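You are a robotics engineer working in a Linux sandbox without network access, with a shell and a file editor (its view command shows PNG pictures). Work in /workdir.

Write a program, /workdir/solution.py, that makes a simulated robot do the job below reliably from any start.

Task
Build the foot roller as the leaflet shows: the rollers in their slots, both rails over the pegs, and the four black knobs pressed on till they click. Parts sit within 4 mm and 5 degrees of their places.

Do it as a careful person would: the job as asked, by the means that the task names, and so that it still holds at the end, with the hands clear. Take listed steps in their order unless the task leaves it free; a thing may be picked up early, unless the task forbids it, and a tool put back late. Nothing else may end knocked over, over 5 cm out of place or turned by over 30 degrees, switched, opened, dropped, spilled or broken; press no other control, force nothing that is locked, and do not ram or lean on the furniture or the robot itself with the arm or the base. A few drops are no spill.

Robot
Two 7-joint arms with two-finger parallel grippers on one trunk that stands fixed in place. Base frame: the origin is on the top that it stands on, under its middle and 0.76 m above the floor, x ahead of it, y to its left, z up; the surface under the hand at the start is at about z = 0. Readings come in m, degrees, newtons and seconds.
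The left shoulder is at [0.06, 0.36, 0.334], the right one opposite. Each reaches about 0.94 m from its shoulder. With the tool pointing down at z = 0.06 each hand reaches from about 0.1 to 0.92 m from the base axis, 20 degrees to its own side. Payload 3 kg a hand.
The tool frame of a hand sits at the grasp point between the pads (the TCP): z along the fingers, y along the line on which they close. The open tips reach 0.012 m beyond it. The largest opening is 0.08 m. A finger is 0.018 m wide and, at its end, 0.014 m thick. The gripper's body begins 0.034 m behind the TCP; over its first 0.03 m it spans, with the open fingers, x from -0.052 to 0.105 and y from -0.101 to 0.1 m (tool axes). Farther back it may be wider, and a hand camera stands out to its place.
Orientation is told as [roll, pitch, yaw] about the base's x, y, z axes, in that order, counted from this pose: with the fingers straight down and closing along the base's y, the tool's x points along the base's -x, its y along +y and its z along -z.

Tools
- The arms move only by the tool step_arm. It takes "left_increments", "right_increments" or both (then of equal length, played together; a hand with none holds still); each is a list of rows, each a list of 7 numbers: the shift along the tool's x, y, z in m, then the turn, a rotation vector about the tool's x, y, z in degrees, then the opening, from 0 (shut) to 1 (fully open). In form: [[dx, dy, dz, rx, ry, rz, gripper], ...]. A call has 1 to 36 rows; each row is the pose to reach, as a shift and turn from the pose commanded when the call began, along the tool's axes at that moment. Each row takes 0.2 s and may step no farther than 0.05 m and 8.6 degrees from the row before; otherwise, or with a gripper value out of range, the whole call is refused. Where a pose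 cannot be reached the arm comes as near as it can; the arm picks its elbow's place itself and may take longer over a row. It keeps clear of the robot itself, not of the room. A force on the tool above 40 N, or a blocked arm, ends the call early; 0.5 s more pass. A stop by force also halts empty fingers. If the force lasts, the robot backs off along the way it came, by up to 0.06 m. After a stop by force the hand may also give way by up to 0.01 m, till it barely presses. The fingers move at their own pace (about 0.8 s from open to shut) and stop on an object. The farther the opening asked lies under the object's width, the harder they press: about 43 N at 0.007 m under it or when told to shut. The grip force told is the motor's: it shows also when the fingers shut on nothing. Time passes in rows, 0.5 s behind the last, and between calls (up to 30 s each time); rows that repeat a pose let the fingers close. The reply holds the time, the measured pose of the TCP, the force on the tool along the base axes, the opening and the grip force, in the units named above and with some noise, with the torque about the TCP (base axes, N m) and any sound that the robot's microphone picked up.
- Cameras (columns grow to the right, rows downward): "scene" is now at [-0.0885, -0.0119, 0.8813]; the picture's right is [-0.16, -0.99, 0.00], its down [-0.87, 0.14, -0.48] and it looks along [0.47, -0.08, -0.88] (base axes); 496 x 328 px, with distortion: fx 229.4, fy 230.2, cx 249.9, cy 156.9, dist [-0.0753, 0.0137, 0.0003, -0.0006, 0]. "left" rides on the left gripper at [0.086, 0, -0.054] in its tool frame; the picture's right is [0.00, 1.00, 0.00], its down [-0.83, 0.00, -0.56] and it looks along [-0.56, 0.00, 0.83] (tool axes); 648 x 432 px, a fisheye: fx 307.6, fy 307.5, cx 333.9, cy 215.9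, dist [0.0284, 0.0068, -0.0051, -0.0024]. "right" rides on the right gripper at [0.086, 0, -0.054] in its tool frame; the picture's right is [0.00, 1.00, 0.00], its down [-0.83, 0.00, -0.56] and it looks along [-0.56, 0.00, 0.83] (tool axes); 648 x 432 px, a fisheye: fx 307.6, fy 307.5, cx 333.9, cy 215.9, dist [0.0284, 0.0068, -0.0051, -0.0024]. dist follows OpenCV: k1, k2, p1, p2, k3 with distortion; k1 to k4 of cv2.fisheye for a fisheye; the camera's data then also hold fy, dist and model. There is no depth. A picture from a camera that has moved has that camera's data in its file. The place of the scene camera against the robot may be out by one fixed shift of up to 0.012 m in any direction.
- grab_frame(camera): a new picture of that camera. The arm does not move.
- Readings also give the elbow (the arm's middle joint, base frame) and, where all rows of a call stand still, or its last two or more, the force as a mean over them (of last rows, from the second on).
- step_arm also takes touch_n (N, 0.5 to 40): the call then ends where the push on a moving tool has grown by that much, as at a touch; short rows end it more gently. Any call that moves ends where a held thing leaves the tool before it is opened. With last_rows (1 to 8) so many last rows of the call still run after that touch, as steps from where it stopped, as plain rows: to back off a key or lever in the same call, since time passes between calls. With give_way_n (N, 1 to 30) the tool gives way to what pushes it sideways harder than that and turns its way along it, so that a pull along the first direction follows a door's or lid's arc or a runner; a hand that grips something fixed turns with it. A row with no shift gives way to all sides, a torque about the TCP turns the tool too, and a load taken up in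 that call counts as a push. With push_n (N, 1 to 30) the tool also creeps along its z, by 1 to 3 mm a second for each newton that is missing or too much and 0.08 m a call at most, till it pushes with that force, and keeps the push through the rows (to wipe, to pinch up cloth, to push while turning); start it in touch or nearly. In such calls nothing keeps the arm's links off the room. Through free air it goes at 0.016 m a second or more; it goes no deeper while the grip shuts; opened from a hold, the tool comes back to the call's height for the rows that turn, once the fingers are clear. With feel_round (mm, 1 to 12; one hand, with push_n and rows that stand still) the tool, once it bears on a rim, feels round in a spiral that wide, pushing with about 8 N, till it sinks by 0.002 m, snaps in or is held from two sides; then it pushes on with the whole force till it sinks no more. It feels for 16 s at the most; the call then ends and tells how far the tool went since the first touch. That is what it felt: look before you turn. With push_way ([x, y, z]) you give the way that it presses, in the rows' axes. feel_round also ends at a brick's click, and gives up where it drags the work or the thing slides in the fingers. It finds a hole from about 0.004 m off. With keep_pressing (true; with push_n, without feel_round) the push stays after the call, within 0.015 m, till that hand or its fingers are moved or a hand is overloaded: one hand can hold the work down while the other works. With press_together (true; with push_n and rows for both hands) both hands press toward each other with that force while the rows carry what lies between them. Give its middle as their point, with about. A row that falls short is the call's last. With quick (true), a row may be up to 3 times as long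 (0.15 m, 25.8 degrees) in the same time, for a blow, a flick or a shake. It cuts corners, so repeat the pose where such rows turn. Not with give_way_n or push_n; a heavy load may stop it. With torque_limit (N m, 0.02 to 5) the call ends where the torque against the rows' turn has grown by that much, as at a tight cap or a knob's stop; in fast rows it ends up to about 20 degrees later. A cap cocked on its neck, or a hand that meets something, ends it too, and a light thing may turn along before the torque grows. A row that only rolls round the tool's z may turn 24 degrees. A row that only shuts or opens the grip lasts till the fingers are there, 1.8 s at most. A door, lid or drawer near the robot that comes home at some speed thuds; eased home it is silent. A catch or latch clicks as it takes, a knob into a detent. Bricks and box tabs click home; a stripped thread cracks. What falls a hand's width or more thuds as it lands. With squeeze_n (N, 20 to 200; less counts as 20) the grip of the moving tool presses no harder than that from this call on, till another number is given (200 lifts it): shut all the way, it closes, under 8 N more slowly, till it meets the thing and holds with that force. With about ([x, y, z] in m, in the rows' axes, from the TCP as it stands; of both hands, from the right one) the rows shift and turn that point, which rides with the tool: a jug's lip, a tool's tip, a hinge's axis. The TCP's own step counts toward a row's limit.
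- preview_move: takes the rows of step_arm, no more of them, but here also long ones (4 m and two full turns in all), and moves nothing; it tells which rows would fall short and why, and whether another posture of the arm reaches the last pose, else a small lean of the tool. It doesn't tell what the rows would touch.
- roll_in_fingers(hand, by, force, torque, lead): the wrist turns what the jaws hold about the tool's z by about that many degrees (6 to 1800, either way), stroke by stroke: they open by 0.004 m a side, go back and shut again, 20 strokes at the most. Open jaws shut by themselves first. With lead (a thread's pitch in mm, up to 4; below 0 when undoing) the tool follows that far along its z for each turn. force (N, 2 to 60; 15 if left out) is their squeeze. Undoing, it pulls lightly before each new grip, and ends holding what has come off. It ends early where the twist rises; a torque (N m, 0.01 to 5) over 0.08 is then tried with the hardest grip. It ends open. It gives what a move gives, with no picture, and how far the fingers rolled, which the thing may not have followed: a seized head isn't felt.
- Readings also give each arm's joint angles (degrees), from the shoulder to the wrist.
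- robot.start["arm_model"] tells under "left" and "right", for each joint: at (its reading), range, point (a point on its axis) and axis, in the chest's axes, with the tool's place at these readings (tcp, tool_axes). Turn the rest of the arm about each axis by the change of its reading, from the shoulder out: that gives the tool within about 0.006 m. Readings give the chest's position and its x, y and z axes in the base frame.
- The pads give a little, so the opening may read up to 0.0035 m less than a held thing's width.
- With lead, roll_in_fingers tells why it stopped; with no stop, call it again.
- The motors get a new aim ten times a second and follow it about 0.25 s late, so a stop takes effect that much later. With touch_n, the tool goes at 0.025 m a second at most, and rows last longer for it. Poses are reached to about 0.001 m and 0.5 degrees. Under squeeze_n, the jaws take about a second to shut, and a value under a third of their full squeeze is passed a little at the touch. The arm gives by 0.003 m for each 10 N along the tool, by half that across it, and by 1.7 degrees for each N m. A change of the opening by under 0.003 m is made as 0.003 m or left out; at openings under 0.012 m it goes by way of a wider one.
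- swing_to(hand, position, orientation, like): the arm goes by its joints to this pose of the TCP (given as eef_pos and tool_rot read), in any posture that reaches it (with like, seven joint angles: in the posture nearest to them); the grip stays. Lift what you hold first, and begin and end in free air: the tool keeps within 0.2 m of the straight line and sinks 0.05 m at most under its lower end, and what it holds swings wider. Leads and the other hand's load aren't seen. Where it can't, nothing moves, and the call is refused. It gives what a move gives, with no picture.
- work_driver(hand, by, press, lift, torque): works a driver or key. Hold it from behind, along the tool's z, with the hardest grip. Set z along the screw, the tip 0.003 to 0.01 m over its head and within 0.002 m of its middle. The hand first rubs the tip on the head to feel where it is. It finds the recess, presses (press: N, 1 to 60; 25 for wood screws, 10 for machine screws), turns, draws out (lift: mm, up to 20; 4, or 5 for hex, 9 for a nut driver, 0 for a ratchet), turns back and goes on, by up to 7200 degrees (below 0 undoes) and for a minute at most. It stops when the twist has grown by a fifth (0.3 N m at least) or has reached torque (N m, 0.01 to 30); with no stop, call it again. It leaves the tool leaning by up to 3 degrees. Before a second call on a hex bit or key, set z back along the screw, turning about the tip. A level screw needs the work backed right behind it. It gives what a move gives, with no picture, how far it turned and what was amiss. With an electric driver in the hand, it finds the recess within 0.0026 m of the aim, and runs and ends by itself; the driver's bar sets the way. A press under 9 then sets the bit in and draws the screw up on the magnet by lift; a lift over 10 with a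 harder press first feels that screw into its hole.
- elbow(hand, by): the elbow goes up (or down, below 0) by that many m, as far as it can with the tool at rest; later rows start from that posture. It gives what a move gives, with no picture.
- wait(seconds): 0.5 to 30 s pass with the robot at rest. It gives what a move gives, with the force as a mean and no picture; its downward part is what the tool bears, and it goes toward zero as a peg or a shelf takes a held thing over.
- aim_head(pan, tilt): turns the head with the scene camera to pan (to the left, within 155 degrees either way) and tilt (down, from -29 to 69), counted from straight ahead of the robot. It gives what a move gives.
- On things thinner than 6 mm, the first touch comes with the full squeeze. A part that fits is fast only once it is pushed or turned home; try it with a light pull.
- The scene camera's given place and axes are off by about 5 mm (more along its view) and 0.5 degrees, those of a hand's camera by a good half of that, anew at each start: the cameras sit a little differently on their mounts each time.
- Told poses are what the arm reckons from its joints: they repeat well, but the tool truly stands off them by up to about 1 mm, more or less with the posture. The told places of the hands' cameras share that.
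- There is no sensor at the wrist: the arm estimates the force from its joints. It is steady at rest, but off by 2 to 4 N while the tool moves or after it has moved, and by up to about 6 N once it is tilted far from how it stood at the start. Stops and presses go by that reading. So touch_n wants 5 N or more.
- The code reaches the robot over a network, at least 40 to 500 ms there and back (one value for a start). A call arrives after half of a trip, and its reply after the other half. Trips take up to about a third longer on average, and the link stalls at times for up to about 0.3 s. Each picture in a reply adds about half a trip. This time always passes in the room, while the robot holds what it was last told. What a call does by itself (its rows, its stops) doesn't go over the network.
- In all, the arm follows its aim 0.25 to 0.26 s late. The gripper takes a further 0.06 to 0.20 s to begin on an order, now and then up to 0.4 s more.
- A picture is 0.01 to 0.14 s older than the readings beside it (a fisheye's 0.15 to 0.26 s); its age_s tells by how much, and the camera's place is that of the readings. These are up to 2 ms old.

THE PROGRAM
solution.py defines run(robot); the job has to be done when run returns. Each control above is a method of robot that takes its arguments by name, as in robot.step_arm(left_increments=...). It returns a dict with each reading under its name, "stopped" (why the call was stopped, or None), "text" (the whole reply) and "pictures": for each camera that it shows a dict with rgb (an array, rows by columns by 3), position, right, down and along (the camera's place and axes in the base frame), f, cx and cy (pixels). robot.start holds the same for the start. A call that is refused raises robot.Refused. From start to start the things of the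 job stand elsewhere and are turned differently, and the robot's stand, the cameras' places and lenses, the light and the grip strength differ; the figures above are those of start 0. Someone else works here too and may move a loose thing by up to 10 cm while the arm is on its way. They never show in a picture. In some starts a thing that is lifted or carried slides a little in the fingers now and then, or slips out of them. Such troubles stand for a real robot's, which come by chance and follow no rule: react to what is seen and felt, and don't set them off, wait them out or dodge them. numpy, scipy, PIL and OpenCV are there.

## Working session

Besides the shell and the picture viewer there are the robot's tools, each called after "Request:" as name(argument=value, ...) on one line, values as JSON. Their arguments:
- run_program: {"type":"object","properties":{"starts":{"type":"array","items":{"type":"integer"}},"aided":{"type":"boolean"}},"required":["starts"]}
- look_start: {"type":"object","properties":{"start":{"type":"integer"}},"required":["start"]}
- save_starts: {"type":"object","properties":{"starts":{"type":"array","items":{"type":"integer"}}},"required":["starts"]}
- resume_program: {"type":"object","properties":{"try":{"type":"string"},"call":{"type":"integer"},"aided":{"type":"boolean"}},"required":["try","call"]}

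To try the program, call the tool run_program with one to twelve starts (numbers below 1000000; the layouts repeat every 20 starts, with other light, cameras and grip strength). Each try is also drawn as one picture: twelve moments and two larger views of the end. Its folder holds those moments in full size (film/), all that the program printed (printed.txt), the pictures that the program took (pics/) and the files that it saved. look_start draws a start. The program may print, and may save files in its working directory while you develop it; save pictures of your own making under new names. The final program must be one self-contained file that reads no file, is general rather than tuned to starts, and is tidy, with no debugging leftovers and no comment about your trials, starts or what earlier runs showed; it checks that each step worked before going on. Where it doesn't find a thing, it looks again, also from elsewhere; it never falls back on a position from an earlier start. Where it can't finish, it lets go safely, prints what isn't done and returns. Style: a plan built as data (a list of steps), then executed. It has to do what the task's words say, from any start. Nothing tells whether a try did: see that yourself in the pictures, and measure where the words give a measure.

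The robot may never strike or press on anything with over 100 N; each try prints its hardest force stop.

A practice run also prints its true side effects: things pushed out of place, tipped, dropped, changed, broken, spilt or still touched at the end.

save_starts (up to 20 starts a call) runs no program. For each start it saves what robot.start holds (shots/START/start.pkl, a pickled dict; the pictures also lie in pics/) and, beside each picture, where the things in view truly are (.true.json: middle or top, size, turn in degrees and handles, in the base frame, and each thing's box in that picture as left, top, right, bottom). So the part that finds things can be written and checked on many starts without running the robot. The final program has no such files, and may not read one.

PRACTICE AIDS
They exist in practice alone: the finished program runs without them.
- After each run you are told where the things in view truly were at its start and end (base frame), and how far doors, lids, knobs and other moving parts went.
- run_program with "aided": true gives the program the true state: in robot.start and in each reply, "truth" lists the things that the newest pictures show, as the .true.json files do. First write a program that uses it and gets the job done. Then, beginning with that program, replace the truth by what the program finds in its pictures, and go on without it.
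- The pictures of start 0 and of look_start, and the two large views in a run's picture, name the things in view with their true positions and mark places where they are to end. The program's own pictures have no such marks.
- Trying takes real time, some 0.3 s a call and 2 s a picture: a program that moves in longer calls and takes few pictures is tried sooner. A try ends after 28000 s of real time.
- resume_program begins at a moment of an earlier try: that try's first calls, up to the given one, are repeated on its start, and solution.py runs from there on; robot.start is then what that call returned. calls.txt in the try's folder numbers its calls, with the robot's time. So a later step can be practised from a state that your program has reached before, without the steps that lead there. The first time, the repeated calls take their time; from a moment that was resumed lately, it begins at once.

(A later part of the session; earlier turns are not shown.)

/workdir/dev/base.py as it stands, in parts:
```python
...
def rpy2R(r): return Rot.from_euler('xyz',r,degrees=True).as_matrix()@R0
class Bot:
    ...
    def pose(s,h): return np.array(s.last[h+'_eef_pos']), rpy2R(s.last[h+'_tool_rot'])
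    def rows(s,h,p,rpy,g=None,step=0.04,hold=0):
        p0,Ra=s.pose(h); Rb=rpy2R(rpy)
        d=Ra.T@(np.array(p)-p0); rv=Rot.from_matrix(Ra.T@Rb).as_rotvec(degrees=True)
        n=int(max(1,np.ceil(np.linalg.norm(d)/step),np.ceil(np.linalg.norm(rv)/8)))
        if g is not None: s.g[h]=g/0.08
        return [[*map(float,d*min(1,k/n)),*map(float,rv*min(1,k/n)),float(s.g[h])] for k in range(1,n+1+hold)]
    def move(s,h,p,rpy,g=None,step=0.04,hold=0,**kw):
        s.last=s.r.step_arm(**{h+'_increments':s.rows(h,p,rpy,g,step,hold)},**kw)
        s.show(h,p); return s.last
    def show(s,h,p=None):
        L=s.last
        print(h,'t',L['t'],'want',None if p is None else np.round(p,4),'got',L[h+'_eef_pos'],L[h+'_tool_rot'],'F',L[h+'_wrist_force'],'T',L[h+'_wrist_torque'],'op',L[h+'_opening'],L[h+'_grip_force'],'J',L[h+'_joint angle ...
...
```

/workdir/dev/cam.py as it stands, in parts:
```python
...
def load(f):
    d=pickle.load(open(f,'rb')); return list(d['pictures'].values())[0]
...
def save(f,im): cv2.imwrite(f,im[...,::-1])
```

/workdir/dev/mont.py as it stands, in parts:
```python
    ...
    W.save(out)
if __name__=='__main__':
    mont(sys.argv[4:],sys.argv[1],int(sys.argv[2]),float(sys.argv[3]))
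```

View /workdir/runs/004_start0/film.png

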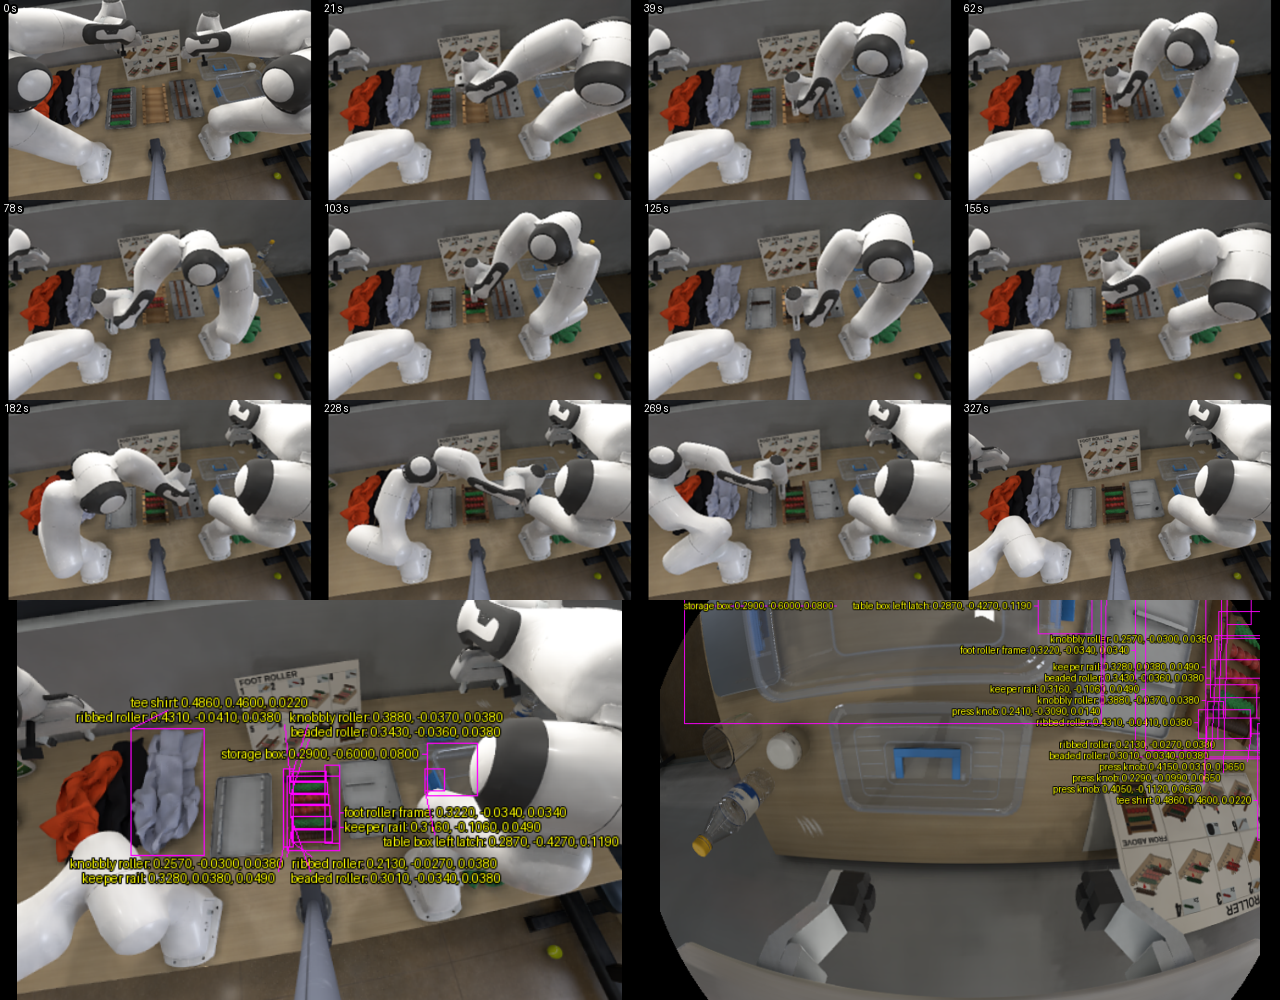

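```bash
cd /workdir/runs/004_start0; grep -v 'stops so far\|>> stopped' printed.txt | sed 's/ T \[[^]]*\]//; s/stop None \[\]//; s/the force on the tool changed.*/touch/' | awk '/SNAP ro1_above/{skip=1} /SNAP ro5_above/{skip=0} !skip' | cut -c1-230 | sed -n '1,200p' | awk '/SNAP kn2_hover/{exit} {print}' | sed 's/want \[[^]]*\] //' | grep -v '^SNAP.*\(lift\|hover\|side\)'
```

```text
left t 1.1 got [0.5522, 0.0914, 0.3602] [0.0, 0.0, -0.1] F [-1.2, -0.1, 0.3] op 0.08 0.1 J [24.7, 1.1, 3.9, 113.0, -0.1, 65.9, 28.6] 
left t 4.3 got [0.4188, 0.5192, 0.3797] [-0.2, -0.1, -0.1] F [-0.8, 1.5, 0.3] op 0.08 0.0 J [3.9, -32.4, -24.1, 140.4, -13.2, 70.2, -12.3] 
right t 5.7 got [0.4526, -0.3143, 0.3605] [0.0, -0.1, -0.1] F [-0.7, -0.5, 1.3] op 0.08 0.0 J [1.9, -28.3, 4.2, 142.7, 2.2, 65.4, 4.8] 
right t 7.9 got [0.4212, -0.5202, 0.3795] [0.1, 0.0, 0.0] F [-0.3, 2.2, 1.7] op 0.08 0.1 J [-8.5, -29.7, -13.5, 140.3, -7.0, 69.0, -17.7] 
SNAP s0
right t 10.3 got [0.399, -0.2995, 0.2996] [-0.2, 0.0, -0.1] F [-0.3, 1.7, 0.9] op 0.08 0.1 J [3.7, -35.0, 6.5, 156.8, 4.1, 58.1, 6.9] 
right t 13.2 got [0.3208, -0.0359, 0.1811] [0.2, 0.0, -3.7] F [-0.6, 0.7, 0.1] op 0.08 0.1 J [15.6, -8.9, 36.8, 152.6, 9.5, 34.7, 48.0] 
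SNAP calR0
right t 17.2 got [0.3219, -0.0344, 0.1794] [0.1, 0.0, 85.9] F [-0.5, 0.2, 0.8] op 0.08 0.1 J [24.6, -7.4, 27.4, 152.3, 6.1, 34.5, -39.2] 
SNAP calR1
right t 21.3 got [0.3217, -0.0357, 0.1798] [0.1, 0.1, 176.0] F [0.4, 0.3, 1.3] op 0.08 0.1 J [32.4, -7.2, 19.3, 152.5, 4.0, 34.4, -127.8] 
SNAP calR2
right t 24.9 got [0.3223, -0.0346, 0.1802] [0.2, 0.1, 85.7] F [1.0, 1.3, 1.2] op 0.08 0.0 J [25.4, -7.4, 26.5, 152.2, 5.9, 34.7, -38.9] 
right t 27.6 got [0.2689, 0.1968, 0.1201] [0.1, -0.1, 86.4] F [0.4, -0.2, 1.5] op 0.08 0.0 J [42.7, 28.4, 27.1, 117.1, -20.1, 38.9, -3.6] 
right t 29.8 got [0.2706, 0.1967, 0.0608] [-0.4, 0.1, 85.9] F [0.6, 1.0, 1.1] op 0.036 0.1 J [45.9, 35.5, 22.9, 115.6, -24.9, 33.5, 0.1] 
SNAP ro0_pre
right t 32.4 got [0.2697, 0.1971, 0.025] [0.1, 0.1, 85.9] F [0.0, 0.2, 0.4] op 0.036 0.0 J [47.4, 40.2, 20.9, 114.1, -26.7, 30.5, 1.2] 
right t 34.1 got [0.2696, 0.197, 0.0249] [0.1, 0.1, 85.9] F [-0.2, 0.1, 0.4] op 0.0267 43.5 J [47.4, 40.2, 20.9, 114.1, -26.7, 30.5, 1.2] 
right t 35.5 got [0.2702, 0.1969, 0.1001] [0.1, -0.4, 86.4] F [1.3, -0.9, -0.7] op 0.0267 42.9 J [43.3, 30.8, 26.0, 117.0, -21.8, 36.5, -2.6] 
right t 38.1 got [0.2997, -0.034, 0.1] [-0.1, 0.0, 85.7] F [-0.6, 0.9, -0.1] op 0.0267 43.4 J [21.4, 6.1, 30.4, 155.2, -9.4, 19.8, -25.3] 
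right t 39.3 got [0.3001, -0.0333, 0.0699] [-0.1, 0.0, 86.2] F [0.9, -0.6, -0.5] op 0.0267 42.7 J [24.5, 12.6, 24.9, 153.8, -20.3, 15.6, -17.8] 
SNAP ro0_above
right t 40.9 got [0.2999, -0.0336, 0.0555] [-0.1, 0.0, 86.3] F [0.5, 1.3, 0.8] op 0.0267 42.5 J [27.1, 15.5, 21.3, 153.1, -24.7, 13.6, -14.5] 
right t 43.0 got [0.3004, -0.0337, 0.0405] [0.0, 0.1, 85.7] F [0.4, -0.4, 1.0] op 0.0267 43.0 J [30.0, 18.5, 17.5, 152.0, -28.3, 11.8, -11.2] stop stopped in row 5 (right hand): touch
right t 44.6 got [0.3004, -0.0335, 0.0407] [-0.1, 0.1, 85.7] F [0.5, -0.4, 1.7] op 0.0328 0.0 J [30.0, 18.4, 17.5, 152.0, -28.3, 11.8, -11.2] 
right t 46.3 got [0.3006, -0.0337, 0.1202] [0.3, -0.2, 86.3] F [0.9, 1.8, -0.3] op 0.0328 0.1 J [17.9, 1.8, 35.2, 155.4, -1.7, 23.2, -31.7] 
right t 49.0 got [0.41, 0.1869, 0.1194] [0.0, 0.2, 86.2] F [-0.2, 1.4, 0.7] op 0.0798 0.1 J [33.5, 36.5, 26.2, 103.6, -21.9, 45.2, -15.2] 
right t 51.3 got [0.4104, 0.1876, 0.0601] [0.0, -0.2, 85.8] F [-0.7, 0.9, 0.2] op 0.0357 0.1 J [35.5, 42.8, 23.3, 102.6, -24.8, 39.6, -13.2] 
SNAP ro1_pre
right t 53.9 got [0.4095, 0.1866, 0.025] [0.1, -0.1, 85.8] F [-0.5, 2.2, 1.7] op 0.0357 0.0 J [36.8, 46.8, 21.6, 101.4, -26.3, 36.8, -12.2] 
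right t 55.5 got [0.4101, 0.1874, 0.0254] [0.1, 0.3, 86.3] F [-0.2, 1.9, 2.4] op 0.0267 42.7 J [37.0, 47.0, 21.6, 100.8, -26.3, 37.7, -12.7] 
right t 56.9 got [0.4096, 0.1864, 0.0997] [-0.4, -0.1, 85.9] F [-0.5, 0.7, -0.5] op 0.0267 43.1 J [34.5, 38.1, 24.9, 104.0, -23.1, 42.6, -14.1] 
right t 59.5 got [0.3444, -0.0369, 0.1003] [0.0, 0.0, 85.8] F [0.1, 2.1, 0.5] op 0.0267 42.8 J [15.1, 9.6, 31.1, 150.3, -13.3, 21.9, -27.6] 
right t 60.7 got [0.3428, -0.0361, 0.0696] [0.1, 0.1, 86.4] F [-0.1, 0.5, 1.4] op 0.0267 42.9 J [18.8, 15.6, 25.8, 149.1, -22.2, 18.2, -21.4] 
SNAP ro5_above
right t 147.7 got [0.4309, -0.0423, 0.0552] [0.0, 0.1, 85.7] F [0.4, 1.1, 0.4] op 0.0267 42.8 J [5.5, 26.3, 30.4, 136.7, -33.7, 24.0, -21.1] 
right t 149.7 got [0.4325, -0.043, 0.0425] [-0.3, -0.2, 85.6] F [2.9, 0.8, 0.7] op 0.0267 43.1 J [7.2, 28.1, 28.0, 136.2, -36.1, 22.2, -19.4] stop stopped in row 5 (right hand): touch
right t 151.3 got [0.4307, -0.0427, 0.0424] [0.5, -0.3, 86.3] F [-0.3, 1.2, 0.0] op 0.0325 0.1 J [6.3, 28.3, 29.0, 136.2, -35.2, 22.6, -20.9] 
right t 153.1 got [0.4303, -0.0428, 0.1198] [-0.2, 0.1, 86.4] F [-0.1, 0.6, 0.4] op 0.0325 0.1 J [-2.5, 16.0, 40.8, 139.3, -21.5, 30.1, -30.4] 
right t 155.1 got [0.3228, -0.0336, 0.1805] [0.0, 0.1, 85.9] F [0.2, 1.4, 1.4] op 0.08 0.0 J [0.4, -10.4, 52.6, 151.8, 14.2, 35.5, -45.0] 
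SNAP rollers_done
right t 158.5 got [0.3997, -0.3003, 0.3001] [0.0, 0.2, -0.2] F [2.1, 1.4, 1.1] op 0.08 0.1 J [-22.3, -40.0, 31.1, 155.8, 22.1, 62.0, -8.2] 
right t 161.3 got [0.4201, -0.5193, 0.3802] [0.0, 0.2, -0.1] F [0.1, 1.8, -0.4] op 0.08 0.1 J [-38.5, -29.9, 12.8, 140.3, 6.7, 69.2, -29.6] 
left t 163.9 got [0.3998, 0.1993, 0.2996] [0.2, 0.0, 0.0] F [-0.4, 1.7, 1.1] op 0.08 0.0 J [19.5, -28.4, 5.8, 151.9, 3.1, 56.5, 22.9] 
left t 169.6 got [0.3229, -0.0349, 0.1808] [0.4, 0.0, -173.9] F [0.1, 1.2, 1.1] op 0.08 0.1 J [51.2, 1.6, 5.1, 142.1, 0.2, 36.0, -117.7] 
SNAP calL0
left t 173.2 got [0.3217, -0.0344, 0.1803] [-0.1, 0.0, -94.3] F [-0.7, 0.4, 0.4] op 0.08 0.2 J [51.2, 1.6, 5.2, 142.0, -0.2, 36.4, -37.7] 
SNAP calL1
left t 177.3 got [0.3222, -0.0354, 0.1798] [0.0, -0.1, -3.7] F [0.4, 1.0, 0.5] op 0.08 0.1 J [51.2, 1.8, 5.2, 141.9, -0.5, 36.3, 53.1] 
SNAP calL2
left t 180.0 got [0.3374, -0.1969, 0.1295] [0.2, 0.1, -3.3] F [0.0, 0.5, 1.0] op 0.08 0.2 J [61.9, 28.1, 1.7, 111.1, -1.3, 41.0, 61.1] 
left t 182.2 got [0.3382, -0.1968, 0.0596] [-0.1, -0.2, -2.7] F [-0.1, 1.2, -0.4] op 0.0336 0.0 J [62.0, 36.1, 1.5, 110.4, -1.8, 33.3, 62.0] 
SNAP ra0_pre
left t 184.7 got [0.3379, -0.1973, 0.0266] [-0.1, 0.1, -3.1] F [1.7, 0.1, 1.0] op 0.0336 0.1 J [61.8, 40.3, 1.6, 108.9, -1.8, 30.7, 61.5] 
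left t 186.3 got [0.3381, -0.1969, 0.0256] [-0.1, 0.1, -3.1] F [1.8, 0.2, 1.1] op 0.0171 43.2 J [61.8, 40.5, 1.6, 108.9, -1.8, 30.6, 61.5] 
left t 187.9 got [0.3378, -0.1973, 0.1101] [0.2, -0.1, -3.1] F [-1.5, 1.2, 1.5] op 0.0171 43.1 J [61.7, 30.3, 1.9, 111.0, -1.8, 38.8, 61.7] 
left t 190.8 got [0.3275, 0.0616, 0.1106] [0.1, 0.1, -3.7] F [-0.3, 0.2, -0.2] op 0.0171 43.1 J [49.1, 2.7, -1.0, 156.1, 0.0, 21.4, 44.5] 
left t 192.4 got [0.3275, 0.0372, 0.0846] [0.0, 0.0, -4.2] F [-0.1, 1.4, 0.5] op 0.0171 43.4 J [50.2, 9.7, 0.2, 152.3, 0.0, 18.0, 46.2] 
SNAP ra0_above
left t 194.1 got [0.3273, 0.037, 0.0825] [0.0, 0.1, -4.2] F [-0.4, 0.8, 0.6] op 0.0171 43.3 J [50.2, 10.1, 0.2, 152.3, 0.0, 17.7, 46.3] 
left t 195.8 got [0.3267, 0.0363, 0.0744] [0.0, 0.1, -4.3] F [-1.3, 1.5, -0.5] op 0.0171 43.3 J [50.1, 11.6, 0.3, 152.0, 0.0, 16.4, 46.2] stop stopped in row 4 (left hand): touch
SNAP ra0_down
left t 197.8 got [0.3267, 0.0363, 0.0744] [0.0, -0.3, -3.5] F [-1.9, 1.3, -0.3] op 0.0281 0.0 J [50.7, 11.6, -0.3, 152.2, -0.8, 15.9, 47.7] 
left t 199.4 got [0.3274, 0.0371, 0.1299] [0.0, 0.1, -4.0] F [-0.5, 0.2, 0.0] op 0.0281 0.2 J [50.1, 1.6, 0.3, 152.8, 0.1, 25.7, 46.3] 
SNAP ra0_after
left t 202.7 got [0.3344, -0.2515, 0.1301] [0.2, 0.0, -3.3] F [0.3, 1.6, 2.1] op 0.08 0.2 J [61.3, 35.3, 5.2, 98.9, -4.3, 46.1, 65.2] 
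left t 205.0 got [0.3358, -0.2514, 0.0605] [0.0, -0.1, -2.8] F [-0.2, -0.1, 1.0] op 0.0345 0.0 J [61.6, 42.6, 4.5, 97.9, -5.0, 39.6, 66.0] 
SNAP ra1_pre
left t 207.6 got [0.3347, -0.2507, 0.0261] [0.0, -0.1, -2.8] F [-0.2, 0.5, 1.5] op 0.0345 0.0 J [61.9, 46.6, 4.2, 96.8, -5.3, 36.8, 66.2] 
left t 209.2 got [0.3346, -0.2506, 0.0256] [0.0, -0.1, -2.8] F [-0.2, 0.6, 1.6] op 0.0171 42.9 J [61.9, 46.7, 4.2, 96.8, -5.3, 36.7, 66.2] 
left t 210.8 got [0.3364, -0.2511, 0.1098] [-0.1, 0.3, -3.3] F [-1.4, 2.0, 0.1] op 0.0171 42.7 J [60.8, 37.3, 5.4, 98.8, -4.3, 44.1, 64.9] 
left t 213.2 got [0.3186, -0.0817, 0.1099] [-0.1, -0.1, -3.9] F [-1.8, 1.3, 1.0] op 0.0171 43.1 J [53.9, 16.3, 5.4, 135.2, -3.2, 28.5, 58.1] 
left t 214.9 got [0.316, -0.107, 0.0851] [-0.1, -0.1, -3.9] F [0.7, 1.2, -0.4] op 0.0171 42.0 J [55.6, 22.2, 5.3, 130.7, -4.4, 27.1, 60.5] 
SNAP ra1_above
left t 216.6 got [0.3175, -0.1072, 0.0817] [-0.1, 0.3, -4.4] F [-0.2, 0.7, -0.3] op 0.0171 42.9 J [55.1, 22.9, 5.6, 130.3, -4.1, 27.2, 59.6] 
left t 218.2 got [0.3177, -0.1067, 0.0765] [-0.1, 0.2, -4.2] F [0.0, 1.5, 1.1] op 0.0171 43.4 J [55.3, 23.5, 5.3, 130.3, -4.4, 26.4, 59.9] stop stopped in row 4 (left hand): touch
SNAP ra1_down
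left t 220.2 got [0.3177, -0.1068, 0.0764] [0.4, 0.1, -3.7] F [-0.4, 0.9, 0.0] op 0.0281 0.0 J [55.7, 23.6, 5.0, 130.0, -4.7, 27.0, 60.8] 
left t 221.8 got [0.3166, -0.1062, 0.13] [0.0, -0.2, -4.2] F [-1.0, 1.0, 0.6] op 0.0281 0.0 J [54.9, 16.1, 6.1, 131.2, -3.5, 32.7, 59.5] 
SNAP ra1_after
left t 227.5 got [0.2418, -0.3094, 0.1303] [0.2, 0.0, -90.0] F [-0.5, 1.4, 0.5] op 0.08 0.0 J [25.4, 70.4, 71.9, 87.8, -69.0, 73.8, 17.0] 
left t 229.5 got [0.2421, -0.3089, 0.1191] [0.1, -0.4, -89.9] F [-0.6, 0.4, 1.6] op 0.0362 0.0 J [25.3, 70.9, 71.0, 88.2, -69.6, 72.3, 17.3] 
SNAP kn0_pre
left t 231.0 got [0.242, -0.3089, 0.1191] [0.1, -0.4, -89.9] F [-0.6, 0.4, 1.6] op 0.0362 0.0 J [25.3, 70.9, 71.0, 88.2, -69.6, 72.3, 17.3] 
left t 232.7 got [0.242, -0.3089, 0.119] [0.1, -0.4, -89.9] F [-0.7, 0.5, 1.6] op 0.0 30.6 J [25.3, 70.9, 71.0, 88.2, -69.6, 72.3, 17.3] 
left t 233.7 got [0.242, -0.3091, 0.118] [0.1, -0.4, -89.9] F [-0.5, 0.5, 1.7] op 0.0 30.1 J [25.4, 71.0, 70.9, 88.2, -69.7, 72.2, 17.3] 
left t 237.0 got [0.241, 0.0424, 0.1116] [-0.1, 0.2, -94.0] F [-0.5, 0.8, 0.9] op 0.0 30.6 J [-39.9, 58.0, 86.6, 155.2, -78.1, 60.0, 17.1] 
left t 238.6 got [0.2398, 0.0429, 0.09] [-0.1, 0.3, -94.0] F [0.4, 1.8, 0.7] op 0.0 30.7 J [-37.0, 57.7, 81.7, 154.7, -81.7, 57.9, 18.7] 
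SNAP kn0_above
left t 240.8 got [0.2397, 0.0431, 0.0792] [-0.2, 0.0, -94.1] F [-0.9, 0.9, 2.6] op 0.0 30.6 J [-35.8, 58.3, 79.4, 154.3, -83.9, 57.2, 19.5] stop stopped in row 5 (left hand): touch
left t 242.6 got [0.2387, 0.0422, 0.0796] [-0.1, 0.1, -94.2] F [-0.7, 0.9, 2.4] op 0.0 0.1 J [-35.5, 58.2, 79.4, 154.2, -83.8, 57.1, 19.6] stop stopped in row 5 (left hand): the force on the tool passed
left t 244.2 got [0.2394, 0.0424, 0.0793] [-0.1, 0.1, -94.1] F [-0.6, 1.1, 2.3] op 0.0299 0.1 J [-35.6, 58.2, 79.3, 154.2, -83.8, 57.1, 19.6] 
left t 245.8 got [0.2407, 0.0434, 0.12] [0.0, -0.1, -93.7] F [-0.9, 0.2, 0.8] op 0.0299 0.0 J [-41.4, 57.3, 88.5, 155.8, -76.6, 59.7, 16.6] 
SNAP kn0_after
left t 249.4 got [0.3004, -0.3128, 0.1308] [-0.1, -0.3, -90.3] F [-0.6, 0.9, -0.6] op 0.0798 0.1 J [24.8, 70.9, 70.2, 81.8, -67.5, 74.0, 9.7] 
left t 251.6 got [0.3026, -0.3125, 0.0602] [0.1, 0.1, -90.0] F [-0.5, 1.2, 0.0] op 0.0357 0.0 J [26.9, 76.1, 65.7, 79.9, -71.0, 69.6, 10.3] 
SNAP kn1_pre
left t 254.3 got [0.3016, -0.3136, 0.022] [0.1, 0.1, -90.0] F [-1.0, 1.7, 0.2] op 0.0357 0.1 J [28.7, 78.8, 62.8, 77.9, -72.1, 66.7, 10.1] 
left t 255.9 got [0.303, -0.3128, 0.0219] [0.1, 0.1, -90.0] F [-1.8, 1.1, -0.1] op 0.018 43.2 J [28.5, 78.7, 62.8, 78.1, -72.1, 66.6, 10.1] 
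left t 257.5 got [0.3015, -0.3131, 0.1098] [-0.3, 0.0, -90.0] F [-0.1, 0.9, 2.2] op 0.018 42.9 J [25.6, 72.1, 68.3, 81.1, -67.7, 72.5, 9.8] 
left t 261.1 got [0.4126, 0.0318, 0.1091] [0.3, -0.1, -93.8] F [0.2, 0.9, 0.1] op 0.018 43.7 J [-37.7, 59.1, 78.4, 134.8, -74.2, 60.8, -3.9] 
left t 262.7 got [0.4144, 0.0299, 0.09] [-0.2, -0.1, -93.8] F [-1.0, 1.3, 0.3] op 0.018 43.5 J [-35.6, 60.0, 75.2, 133.7, -75.8, 59.5, -3.6] 
SNAP kn1_above
left t 265.3 got [0.4145, 0.0307, 0.0735] [0.0, -0.1, -94.0] F [-0.9, 1.4, 1.1] op 0.018 42.9 J [-34.1, 60.4, 72.5, 133.3, -77.7, 58.0, -2.9] stop stopped in row 7 (left hand): touch
left t 267.5 got [0.4143, 0.0304, 0.0717] [0.1, -0.2, -94.0] F [-0.8, 2.5, 0.8] op 0.018 43.6 J [-33.8, 60.2, 72.1, 133.3, -77.9, 57.5, -2.8] stop stopped in row 6 (left hand): touch
   >> heard: snap
left t 269.1 got [0.4143, 0.0303, 0.0717] [0.1, 0.3, -94.0] F [-0.4, 1.8, 0.8] op 0.0299 0.1 J [-33.5, 60.0, 72.1, 133.2, -77.7, 57.9, -2.7] 
left t 270.6 got [0.4144, 0.0316, 0.1201] [-0.3, 0.2, -94.0] F [-1.6, 1.5, 0.6] op 0.0299 0.0 J [-38.1, 57.8, 79.7, 134.5, -71.5, 61.4, -5.4] 
SNAP kn1_after
left t 274.1 got [0.3598, -0.3158, 0.1313] [0.0, -0.2, -90.1] F [-1.2, 2.3, 1.0] op 0.08 0.1 J [26.0, 71.5, 67.3, 73.5, -65.0, 74.7, 2.3] 
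```

```bash
cd /workdir/dev; cat > mp.py <<'EOF'
import sys,numpy as np,cv2
from cam import *
def mp(d,names,out,cols=3,scale=1.0,gain=1.3):
    ims=[]
    for n in names:
        im=load(f'{d}/{n}.pkl')['rgb'][::-1,::-1]
        im=cv2.resize(np.clip(im*gain,0,255).astype(np.uint8),(int(648*scale),int(432*scale)),interpolation=cv2.INTER_CUBIC)
        cv2.putText(im,n,(5,18),0,0.6,(255,255,0),1); ims.append(im)
    while len(ims)%cols: ims.append(ims[0]*0)
    save(out,np.vstack([np.hstack(ims[i:i+cols]) for i in range(0,len(ims),cols)]))
if __name__=='__main__': mp(sys.argv[1],sys.argv[5:],sys.argv[2],int(sys.argv[3]),float(sys.argv[4]))
EOF
python3 mp.py ../runs/004_start0 /tmp/a.png 3 1 ro0_hover ro0_pre ro0_lift ro0_above ro3_pre ro3_above ro5_pre ro5_above rollers_done; python3 mp.py ../runs/004_start0 /tmp/b.png 3 1 ra0_pre ra0_side ra0_above ra0_down ra1_after kn1_pre kn1_side kn1_above kn1_after
```

```text
(no output)
```

View /tmp/a.png

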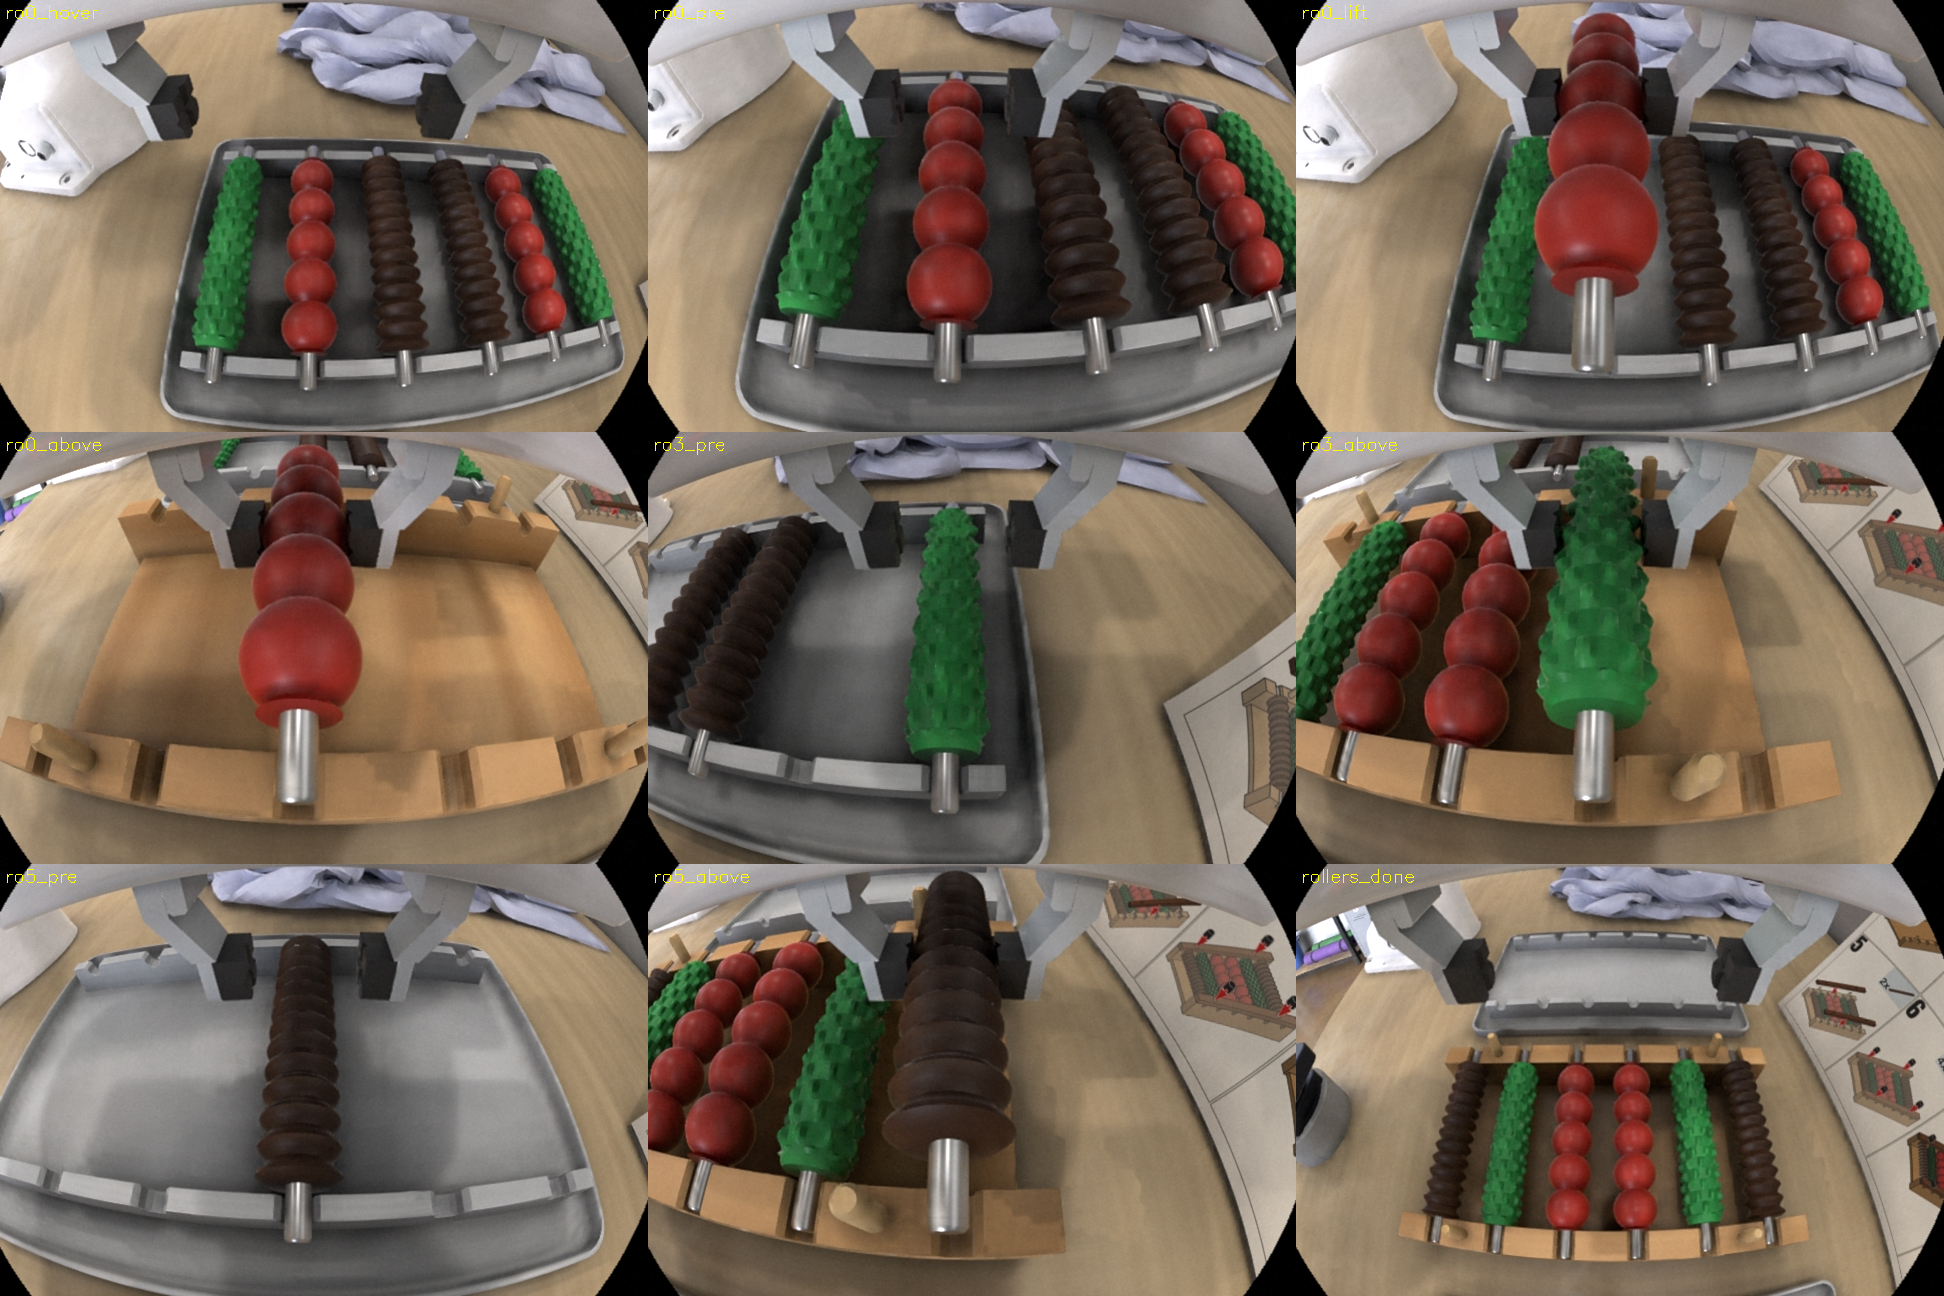

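View /tmp/b.png

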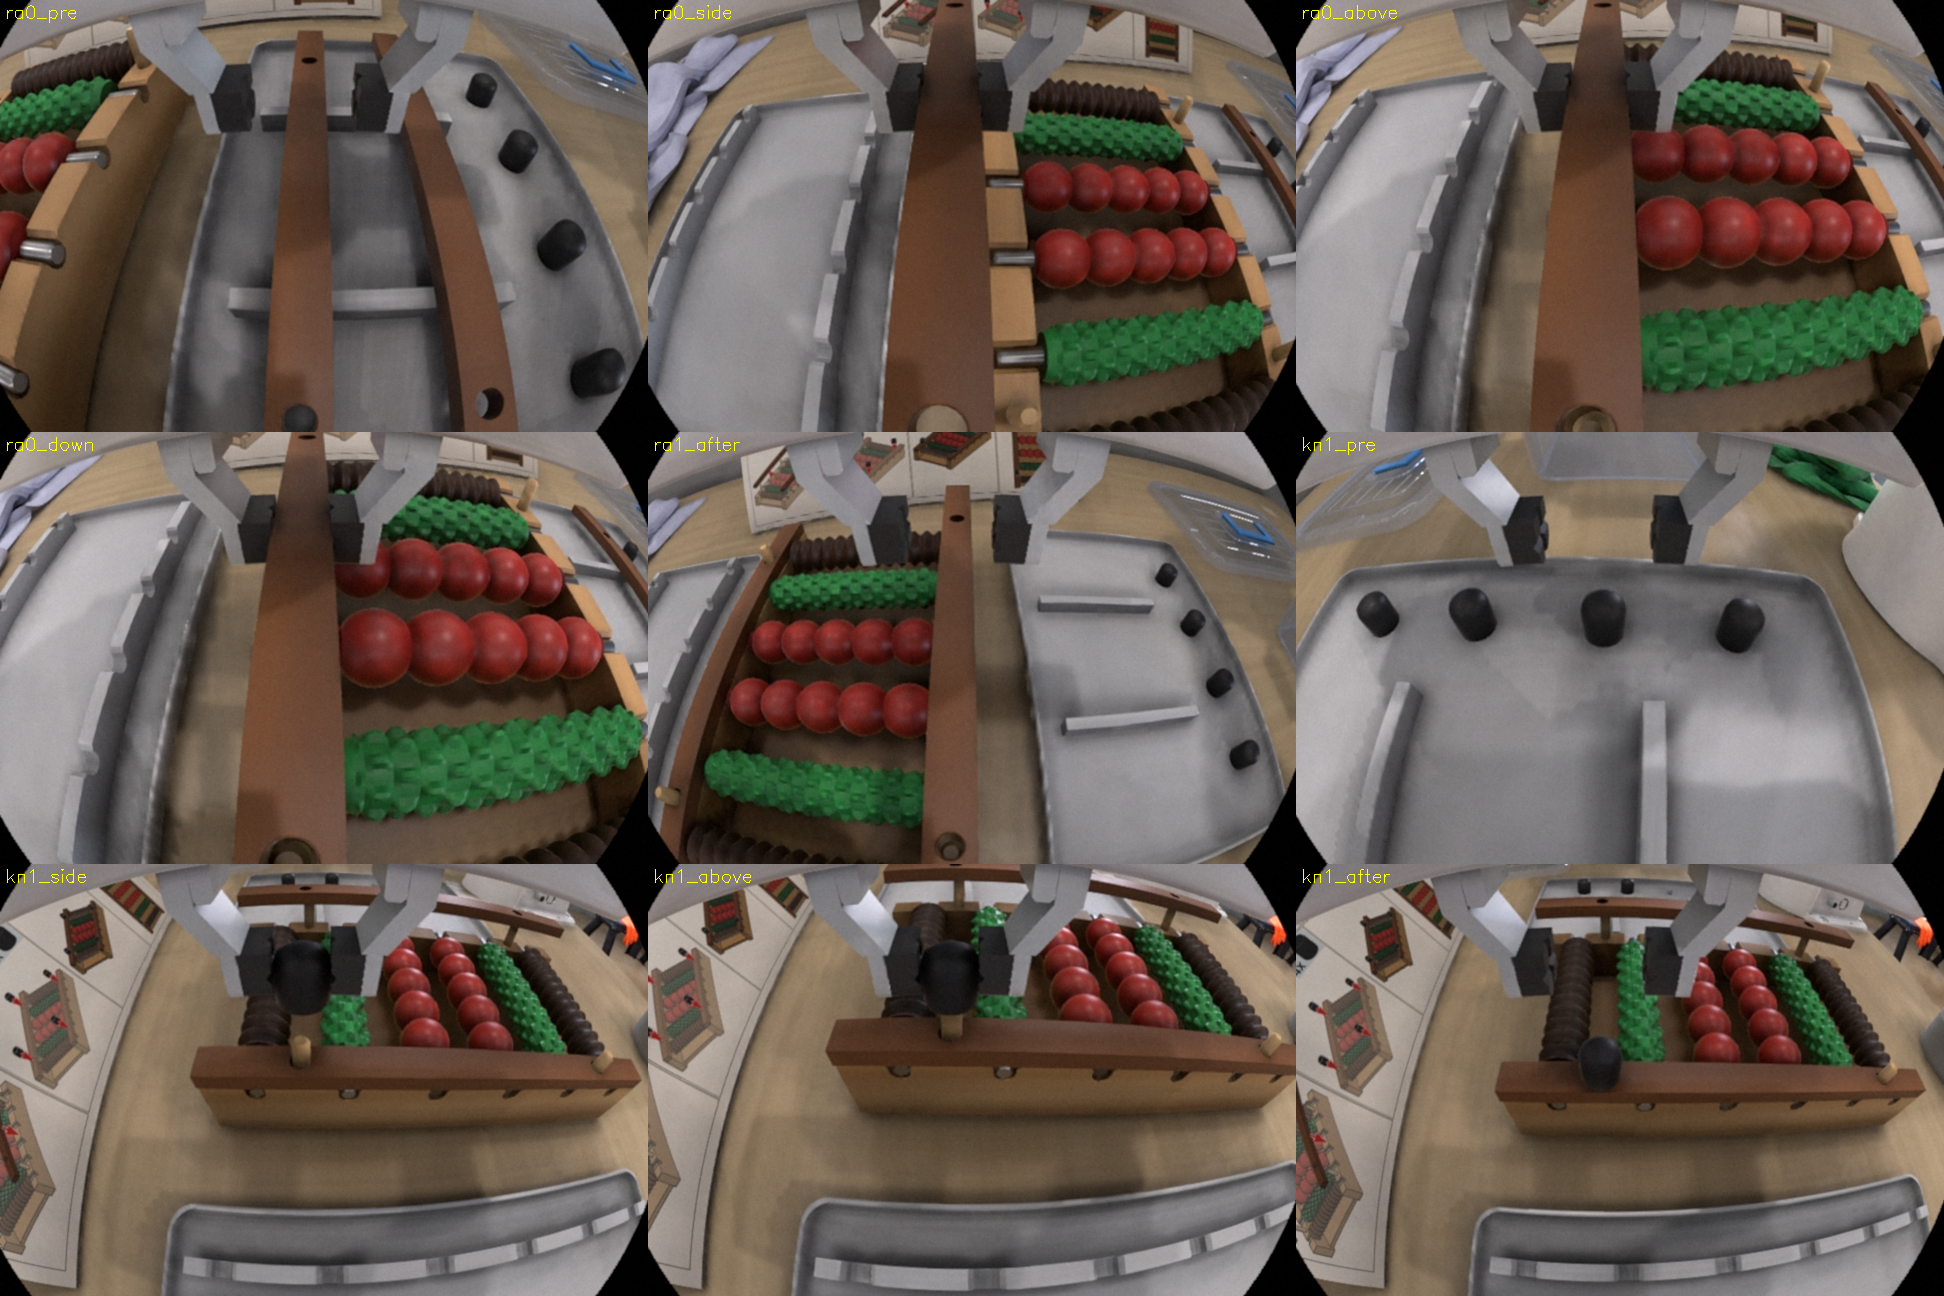

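```bash
cd /workdir; cat dev/base.py > solution.py; cat >> solution.py <<'EOF'
def run(robot):
    b=Bot(robot); S=robot.start
    def prev(h,pts):
        p0,Ra=b.pose(h); rows=[]
        for p,rpy in pts:
            rows.append([*map(float,Ra.T@(np.array(p)-p0)),*map(float,Rot.from_matrix(Ra.T@rpy2R(rpy)).as_rotvec(degrees=True)),0.5])
        try:
            r=robot.preview_move(**{h+'_increments':rows}); print('PREV',h,pts[-1],'->',r['text'][:500],[k for k in r if k not in('text','truth','pictures','stopped')])
        except robot.Refused as e: print('REF',e)
    for h in ('left','right'):
        p,_=b.pose(h); b.move(h,[p[0],p[1],0.36],[0,0,0])
    b.move('left',[0.42,0.52,0.38],[0,0,0])
    b.move('right',[0.4,-0.25,0.25],[0,0,45])
    for x,y in [(0.21,-0.32),(0.25,-0.413),(0.25,-0.313),(0.27,-0.32),(0.31,-0.413),(0.31,-0.313)]:
        for ya in (0,90,160):
            prev('right',[([x,y,0.13],[0,0,ya]),([x,y,0.022],[0,0,ya])])
    for park in ([0.42,-0.52,0.38],[0.15,-0.85,0.45]):
        b.move('right',[0.42,-0.52,0.38],[0,0,0]); b.move('right',park,[0,0,0 if park[0]>0.3 else -45])
        b.move('left',[0.4,0.2,0.3],[0,0,-45]); b.move('left',[0.35,-0.1,0.2],[0,0,-110])
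        for x,y in [(0.21,-0.32),(0.25,-0.413),(0.25,-0.313),(0.27,-0.32),(0.31,-0.413),(0.31,-0.313)]:
            for ya in (-170,-200,0):
                prev('left',[([x,y,0.13],[0,0,ya]),([x,y,0.022],[0,0,ya])])
    h='left'
    rng=np.random.default_rng(0)
    for k in range(5):
        T=np.array([0.33,-0.05,0.10])+rng.uniform(-1,1,3)*[0.08,0.07,0.01]
        print('target')
        b.move(h,T,[0,0,0],hold=1)
        for j in range(3): b.move(h,T,[0,0,0],hold=1)
        b.last=robot.wait(seconds=1); b.show(h)
EOF
```

```text
(no output)
```

Request:
run_program(starts=[0])

```text
start 0: the program ran to its end; ended at 83 s after 91 calls; force stops 0; side effects: none; picture: runs/005_start0/film.png
truly, at the start (base frame, m): foot roller frame middle [0.322, -0.035, 0.034], turned -94.0 degrees; ribbed roller middle [0.316, 0.194, 0.021], turned -4.0 degrees; knobbly roller middle [0.223, 0.201, 0.021], turned -4.0 degrees; beaded roller middle [0.27, 0.197, 0.021], turned -4.0 degrees; beaded roller middle [0.41, 0.187, 0.021], turned -4.0 degrees; knobbly roller middle [0.459, 0.183, 0.021], turned 176.0 degrees; ribbed roller middle [0.365, 0.19, 0.021], turned 176.0 degrees; keeper rail middle [0.338, -0.197, 0.021], turned -93.0 degrees; keeper rail middle [0.335, -0.251, 0.021], turned -93.0 degrees; press knob middle [0.242, -0.309, 0.014], turned -93.0 degrees; press knob middle [0.302, -0.313, 0.014], turned -93.0 degrees; press knob middle [0.361, -0.316, 0.014], turned -93.0 degrees; press knob middle [0.421, -0.319, 0.014], turned -93.0 degrees; table box left latch middle [0.287, -0.427, 0.119], turned to 148.0 degrees (shut 0.0, open 150.0); foot roller leaflet middle [0.657, -0.065, 0.133], turned -86.0 degrees; right foot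 roller parts tray middle [0.335, -0.254, 0.008], turned -93.0 degrees
truly, at the end (base frame, m): foot roller frame middle [0.322, -0.035, 0.034], turned -94.0 degrees; ribbed roller middle [0.316, 0.194, 0.021], turned -4.0 degrees; knobbly roller middle [0.223, 0.201, 0.021], turned -4.0 degrees; beaded roller middle [0.27, 0.197, 0.021], turned -4.0 degrees; beaded roller middle [0.41, 0.187, 0.021], turned -4.0 degrees; knobbly roller middle [0.459, 0.183, 0.021], turned 176.0 degrees; ribbed roller middle [0.365, 0.19, 0.021], turned 176.0 degrees; keeper rail middle [0.338, -0.197, 0.021], turned -93.0 degrees; keeper rail middle [0.335, -0.251, 0.021], turned -93.0 degrees; press knob middle [0.242, -0.309, 0.014], turned -93.0 degrees; press knob middle [0.302, -0.313, 0.014], turned -93.0 degrees; press knob middle [0.361, -0.316, 0.014], turned -93.0 degrees; press knob middle [0.421, -0.319, 0.014], turned -93.0 degrees; right foot roller parts tray middle [0.335, -0.254, 0.008], turned -93.0 degrees; foot roller leaflet middle [0.657, -0.065, 0.133], turned -86.0 degrees; left foot roller parts tray middle [0.341, 0.192, 0.013], turned -94.0 degrees
truly, parts that move: table box left latch turns from 0 (shut) to 150 (open) degrees: 148 at the start, 148 to 148 on the way, 148 at the end
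1, 0.2] F [-0.4, 0.6, 1.1] T [-0.04, -0.04, -0.02] op 0.08 0.1 J [62.3, 13.3, -8.8, 142.2, 4.1, 24.9, 50.2] stop None []
left t 67.5 want [ 0.3471 -0.0179  0.1009] got [0.3478, -0.018, 0.101] [-0.2, 0.0, -0.3] F [-1.0, 0.7, 1.0] T [-0.07, -0.11, 0.07] op 0.08 0.1 J [61.8, 13.3, -8.4, 142.3, 4.8, 24.5, 48.9] stop None []
left t 69.3 want None got [0.3479, -0.0181, 0.1011] [-0.2, 0.0, -0.3] F [-1.0, 0.8, 1.0] T [-0.07, -0.11, 0.06] op 0.08 0.0 J [61.8, 13.3, -8.4, 142.3, 4.8, 24.5, 48.9] stop None []
target
left t 70.7 want [ 0.3996 -0.0058  0.0901] got [0.399, -0.0055, 0.0896] [0.4, 0.4, 0.1] F [-0.9, 0.7, 0.3] T [-0.08, -0.16, 0.14] op 0.08 0.0 J [59.2, 18.1, -11.1, 137.0, 7.8, 26.0, 41.6] stop None []
left t 71.9 want [ 0.3996 -0.0058  0.0901] got [0.399, -0.0058, 0.0899] [-0.2, -0.1, 0.1] F [-1.3, 0.6, 0.2] T [-0.11, -0.2, 0.01] op 0.08 0.1 J [59.1, 17.9, -10.9, 137.5, 8.1, 24.9, 41.4] stop None []
left t 73.2 want [ 0.3996 -0.0058  0.0901] got [0.4002, -0.0059, 0.0898] [-0.2, -0.1, 0.1] F [-1.5, 0.7, 0.3] T [-0.05, -0.22, -0.09] op 0.08 0.1 J [59.0, 18.0, -10.9, 137.3, 8.1, 25.0, 41.3] stop None []
left t 74.4 want [ 0.3996 -0.0058  0.0901] got [0.3992, -0.006, 0.0908] [0.3, -0.2, 0.0] F [-1.2, 0.9, 0.1] T [-0.15, -0.11, -0.06] op 0.08 0.2 J [59.6, 17.9, -11.4, 137.3, 7.2, 25.5, 42.2] stop None []
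left t 76.2 want None got [0.3992, -0.006, 0.0908] [0.3, -0.2, 0.0] F [-1.2, 0.9, 0.0] T [-0.15, -0.1, -0.06] op 0.08 0.1 J [59.5, 17.9, -11.4, 137.3, 7.3, 25.5, 42.2] stop None []
target
left t 77.8 want [ 0.3872 -0.1153  0.1046] got [0.3872, -0.1156, 0.1046] [-0.1, 0.1, -0.1] F [-0.2, 2.1, 0.6] T [-0.12, -0.1, 0.08] op 0.08 0.1 J [64.0, 25.2, -8.4, 121.4, 6.8, 33.8, 50.6] stop None []
left t 79.0 want [ 0.3872 -0.1153  0.1046] got [0.3873, -0.1152, 0.1046] [-0.2, 0.1, -0.1] F [-0.2, 1.9, 0.6] T [-0.11, -0.09, 0.08] op 0.08 0.1 J [64.0, 25.2, -8.4, 121.5, 6.8, 33.7, 50.6] stop None []
left t 80.2 want [ 0.3872 -0.1153  0.1046] got [0.3873, -0.1154, 0.1045] [0.3, 0.0, -0.1] F [-0.4, 2.1, 0.7] T [-0.14, -0.09, 0.16] op 0.08 0.0 J [64.3, 25.3, -8.7, 121.2, 6.3, 34.2, 51.1] stop None []
left t 81.4 want [ 0.3872 -0.1153  0.1046] got [0.3873, -0.1151, 0.1045] [-0.2, 0.1, 0.4] F [-0.8, 1.9, 0.6] T [-0.15, -0.11, 0.04] op 0.08 0.0 J [64.1, 25.2, -8.5, 121.5, 6.9, 33.6, 51.0] stop None []
left t 83.2 want None got [0.3874, -0.1152, 0.1045] [-0.2, 0.1, 0.4] F [-0.7, 1.9, 0.7] T [-0.14, -0.09, 0.05] op 0.08 0.1 J [64.1, 25.2, -8.5, 121.5, 6.9, 33.6, 51.0] stop None []
```

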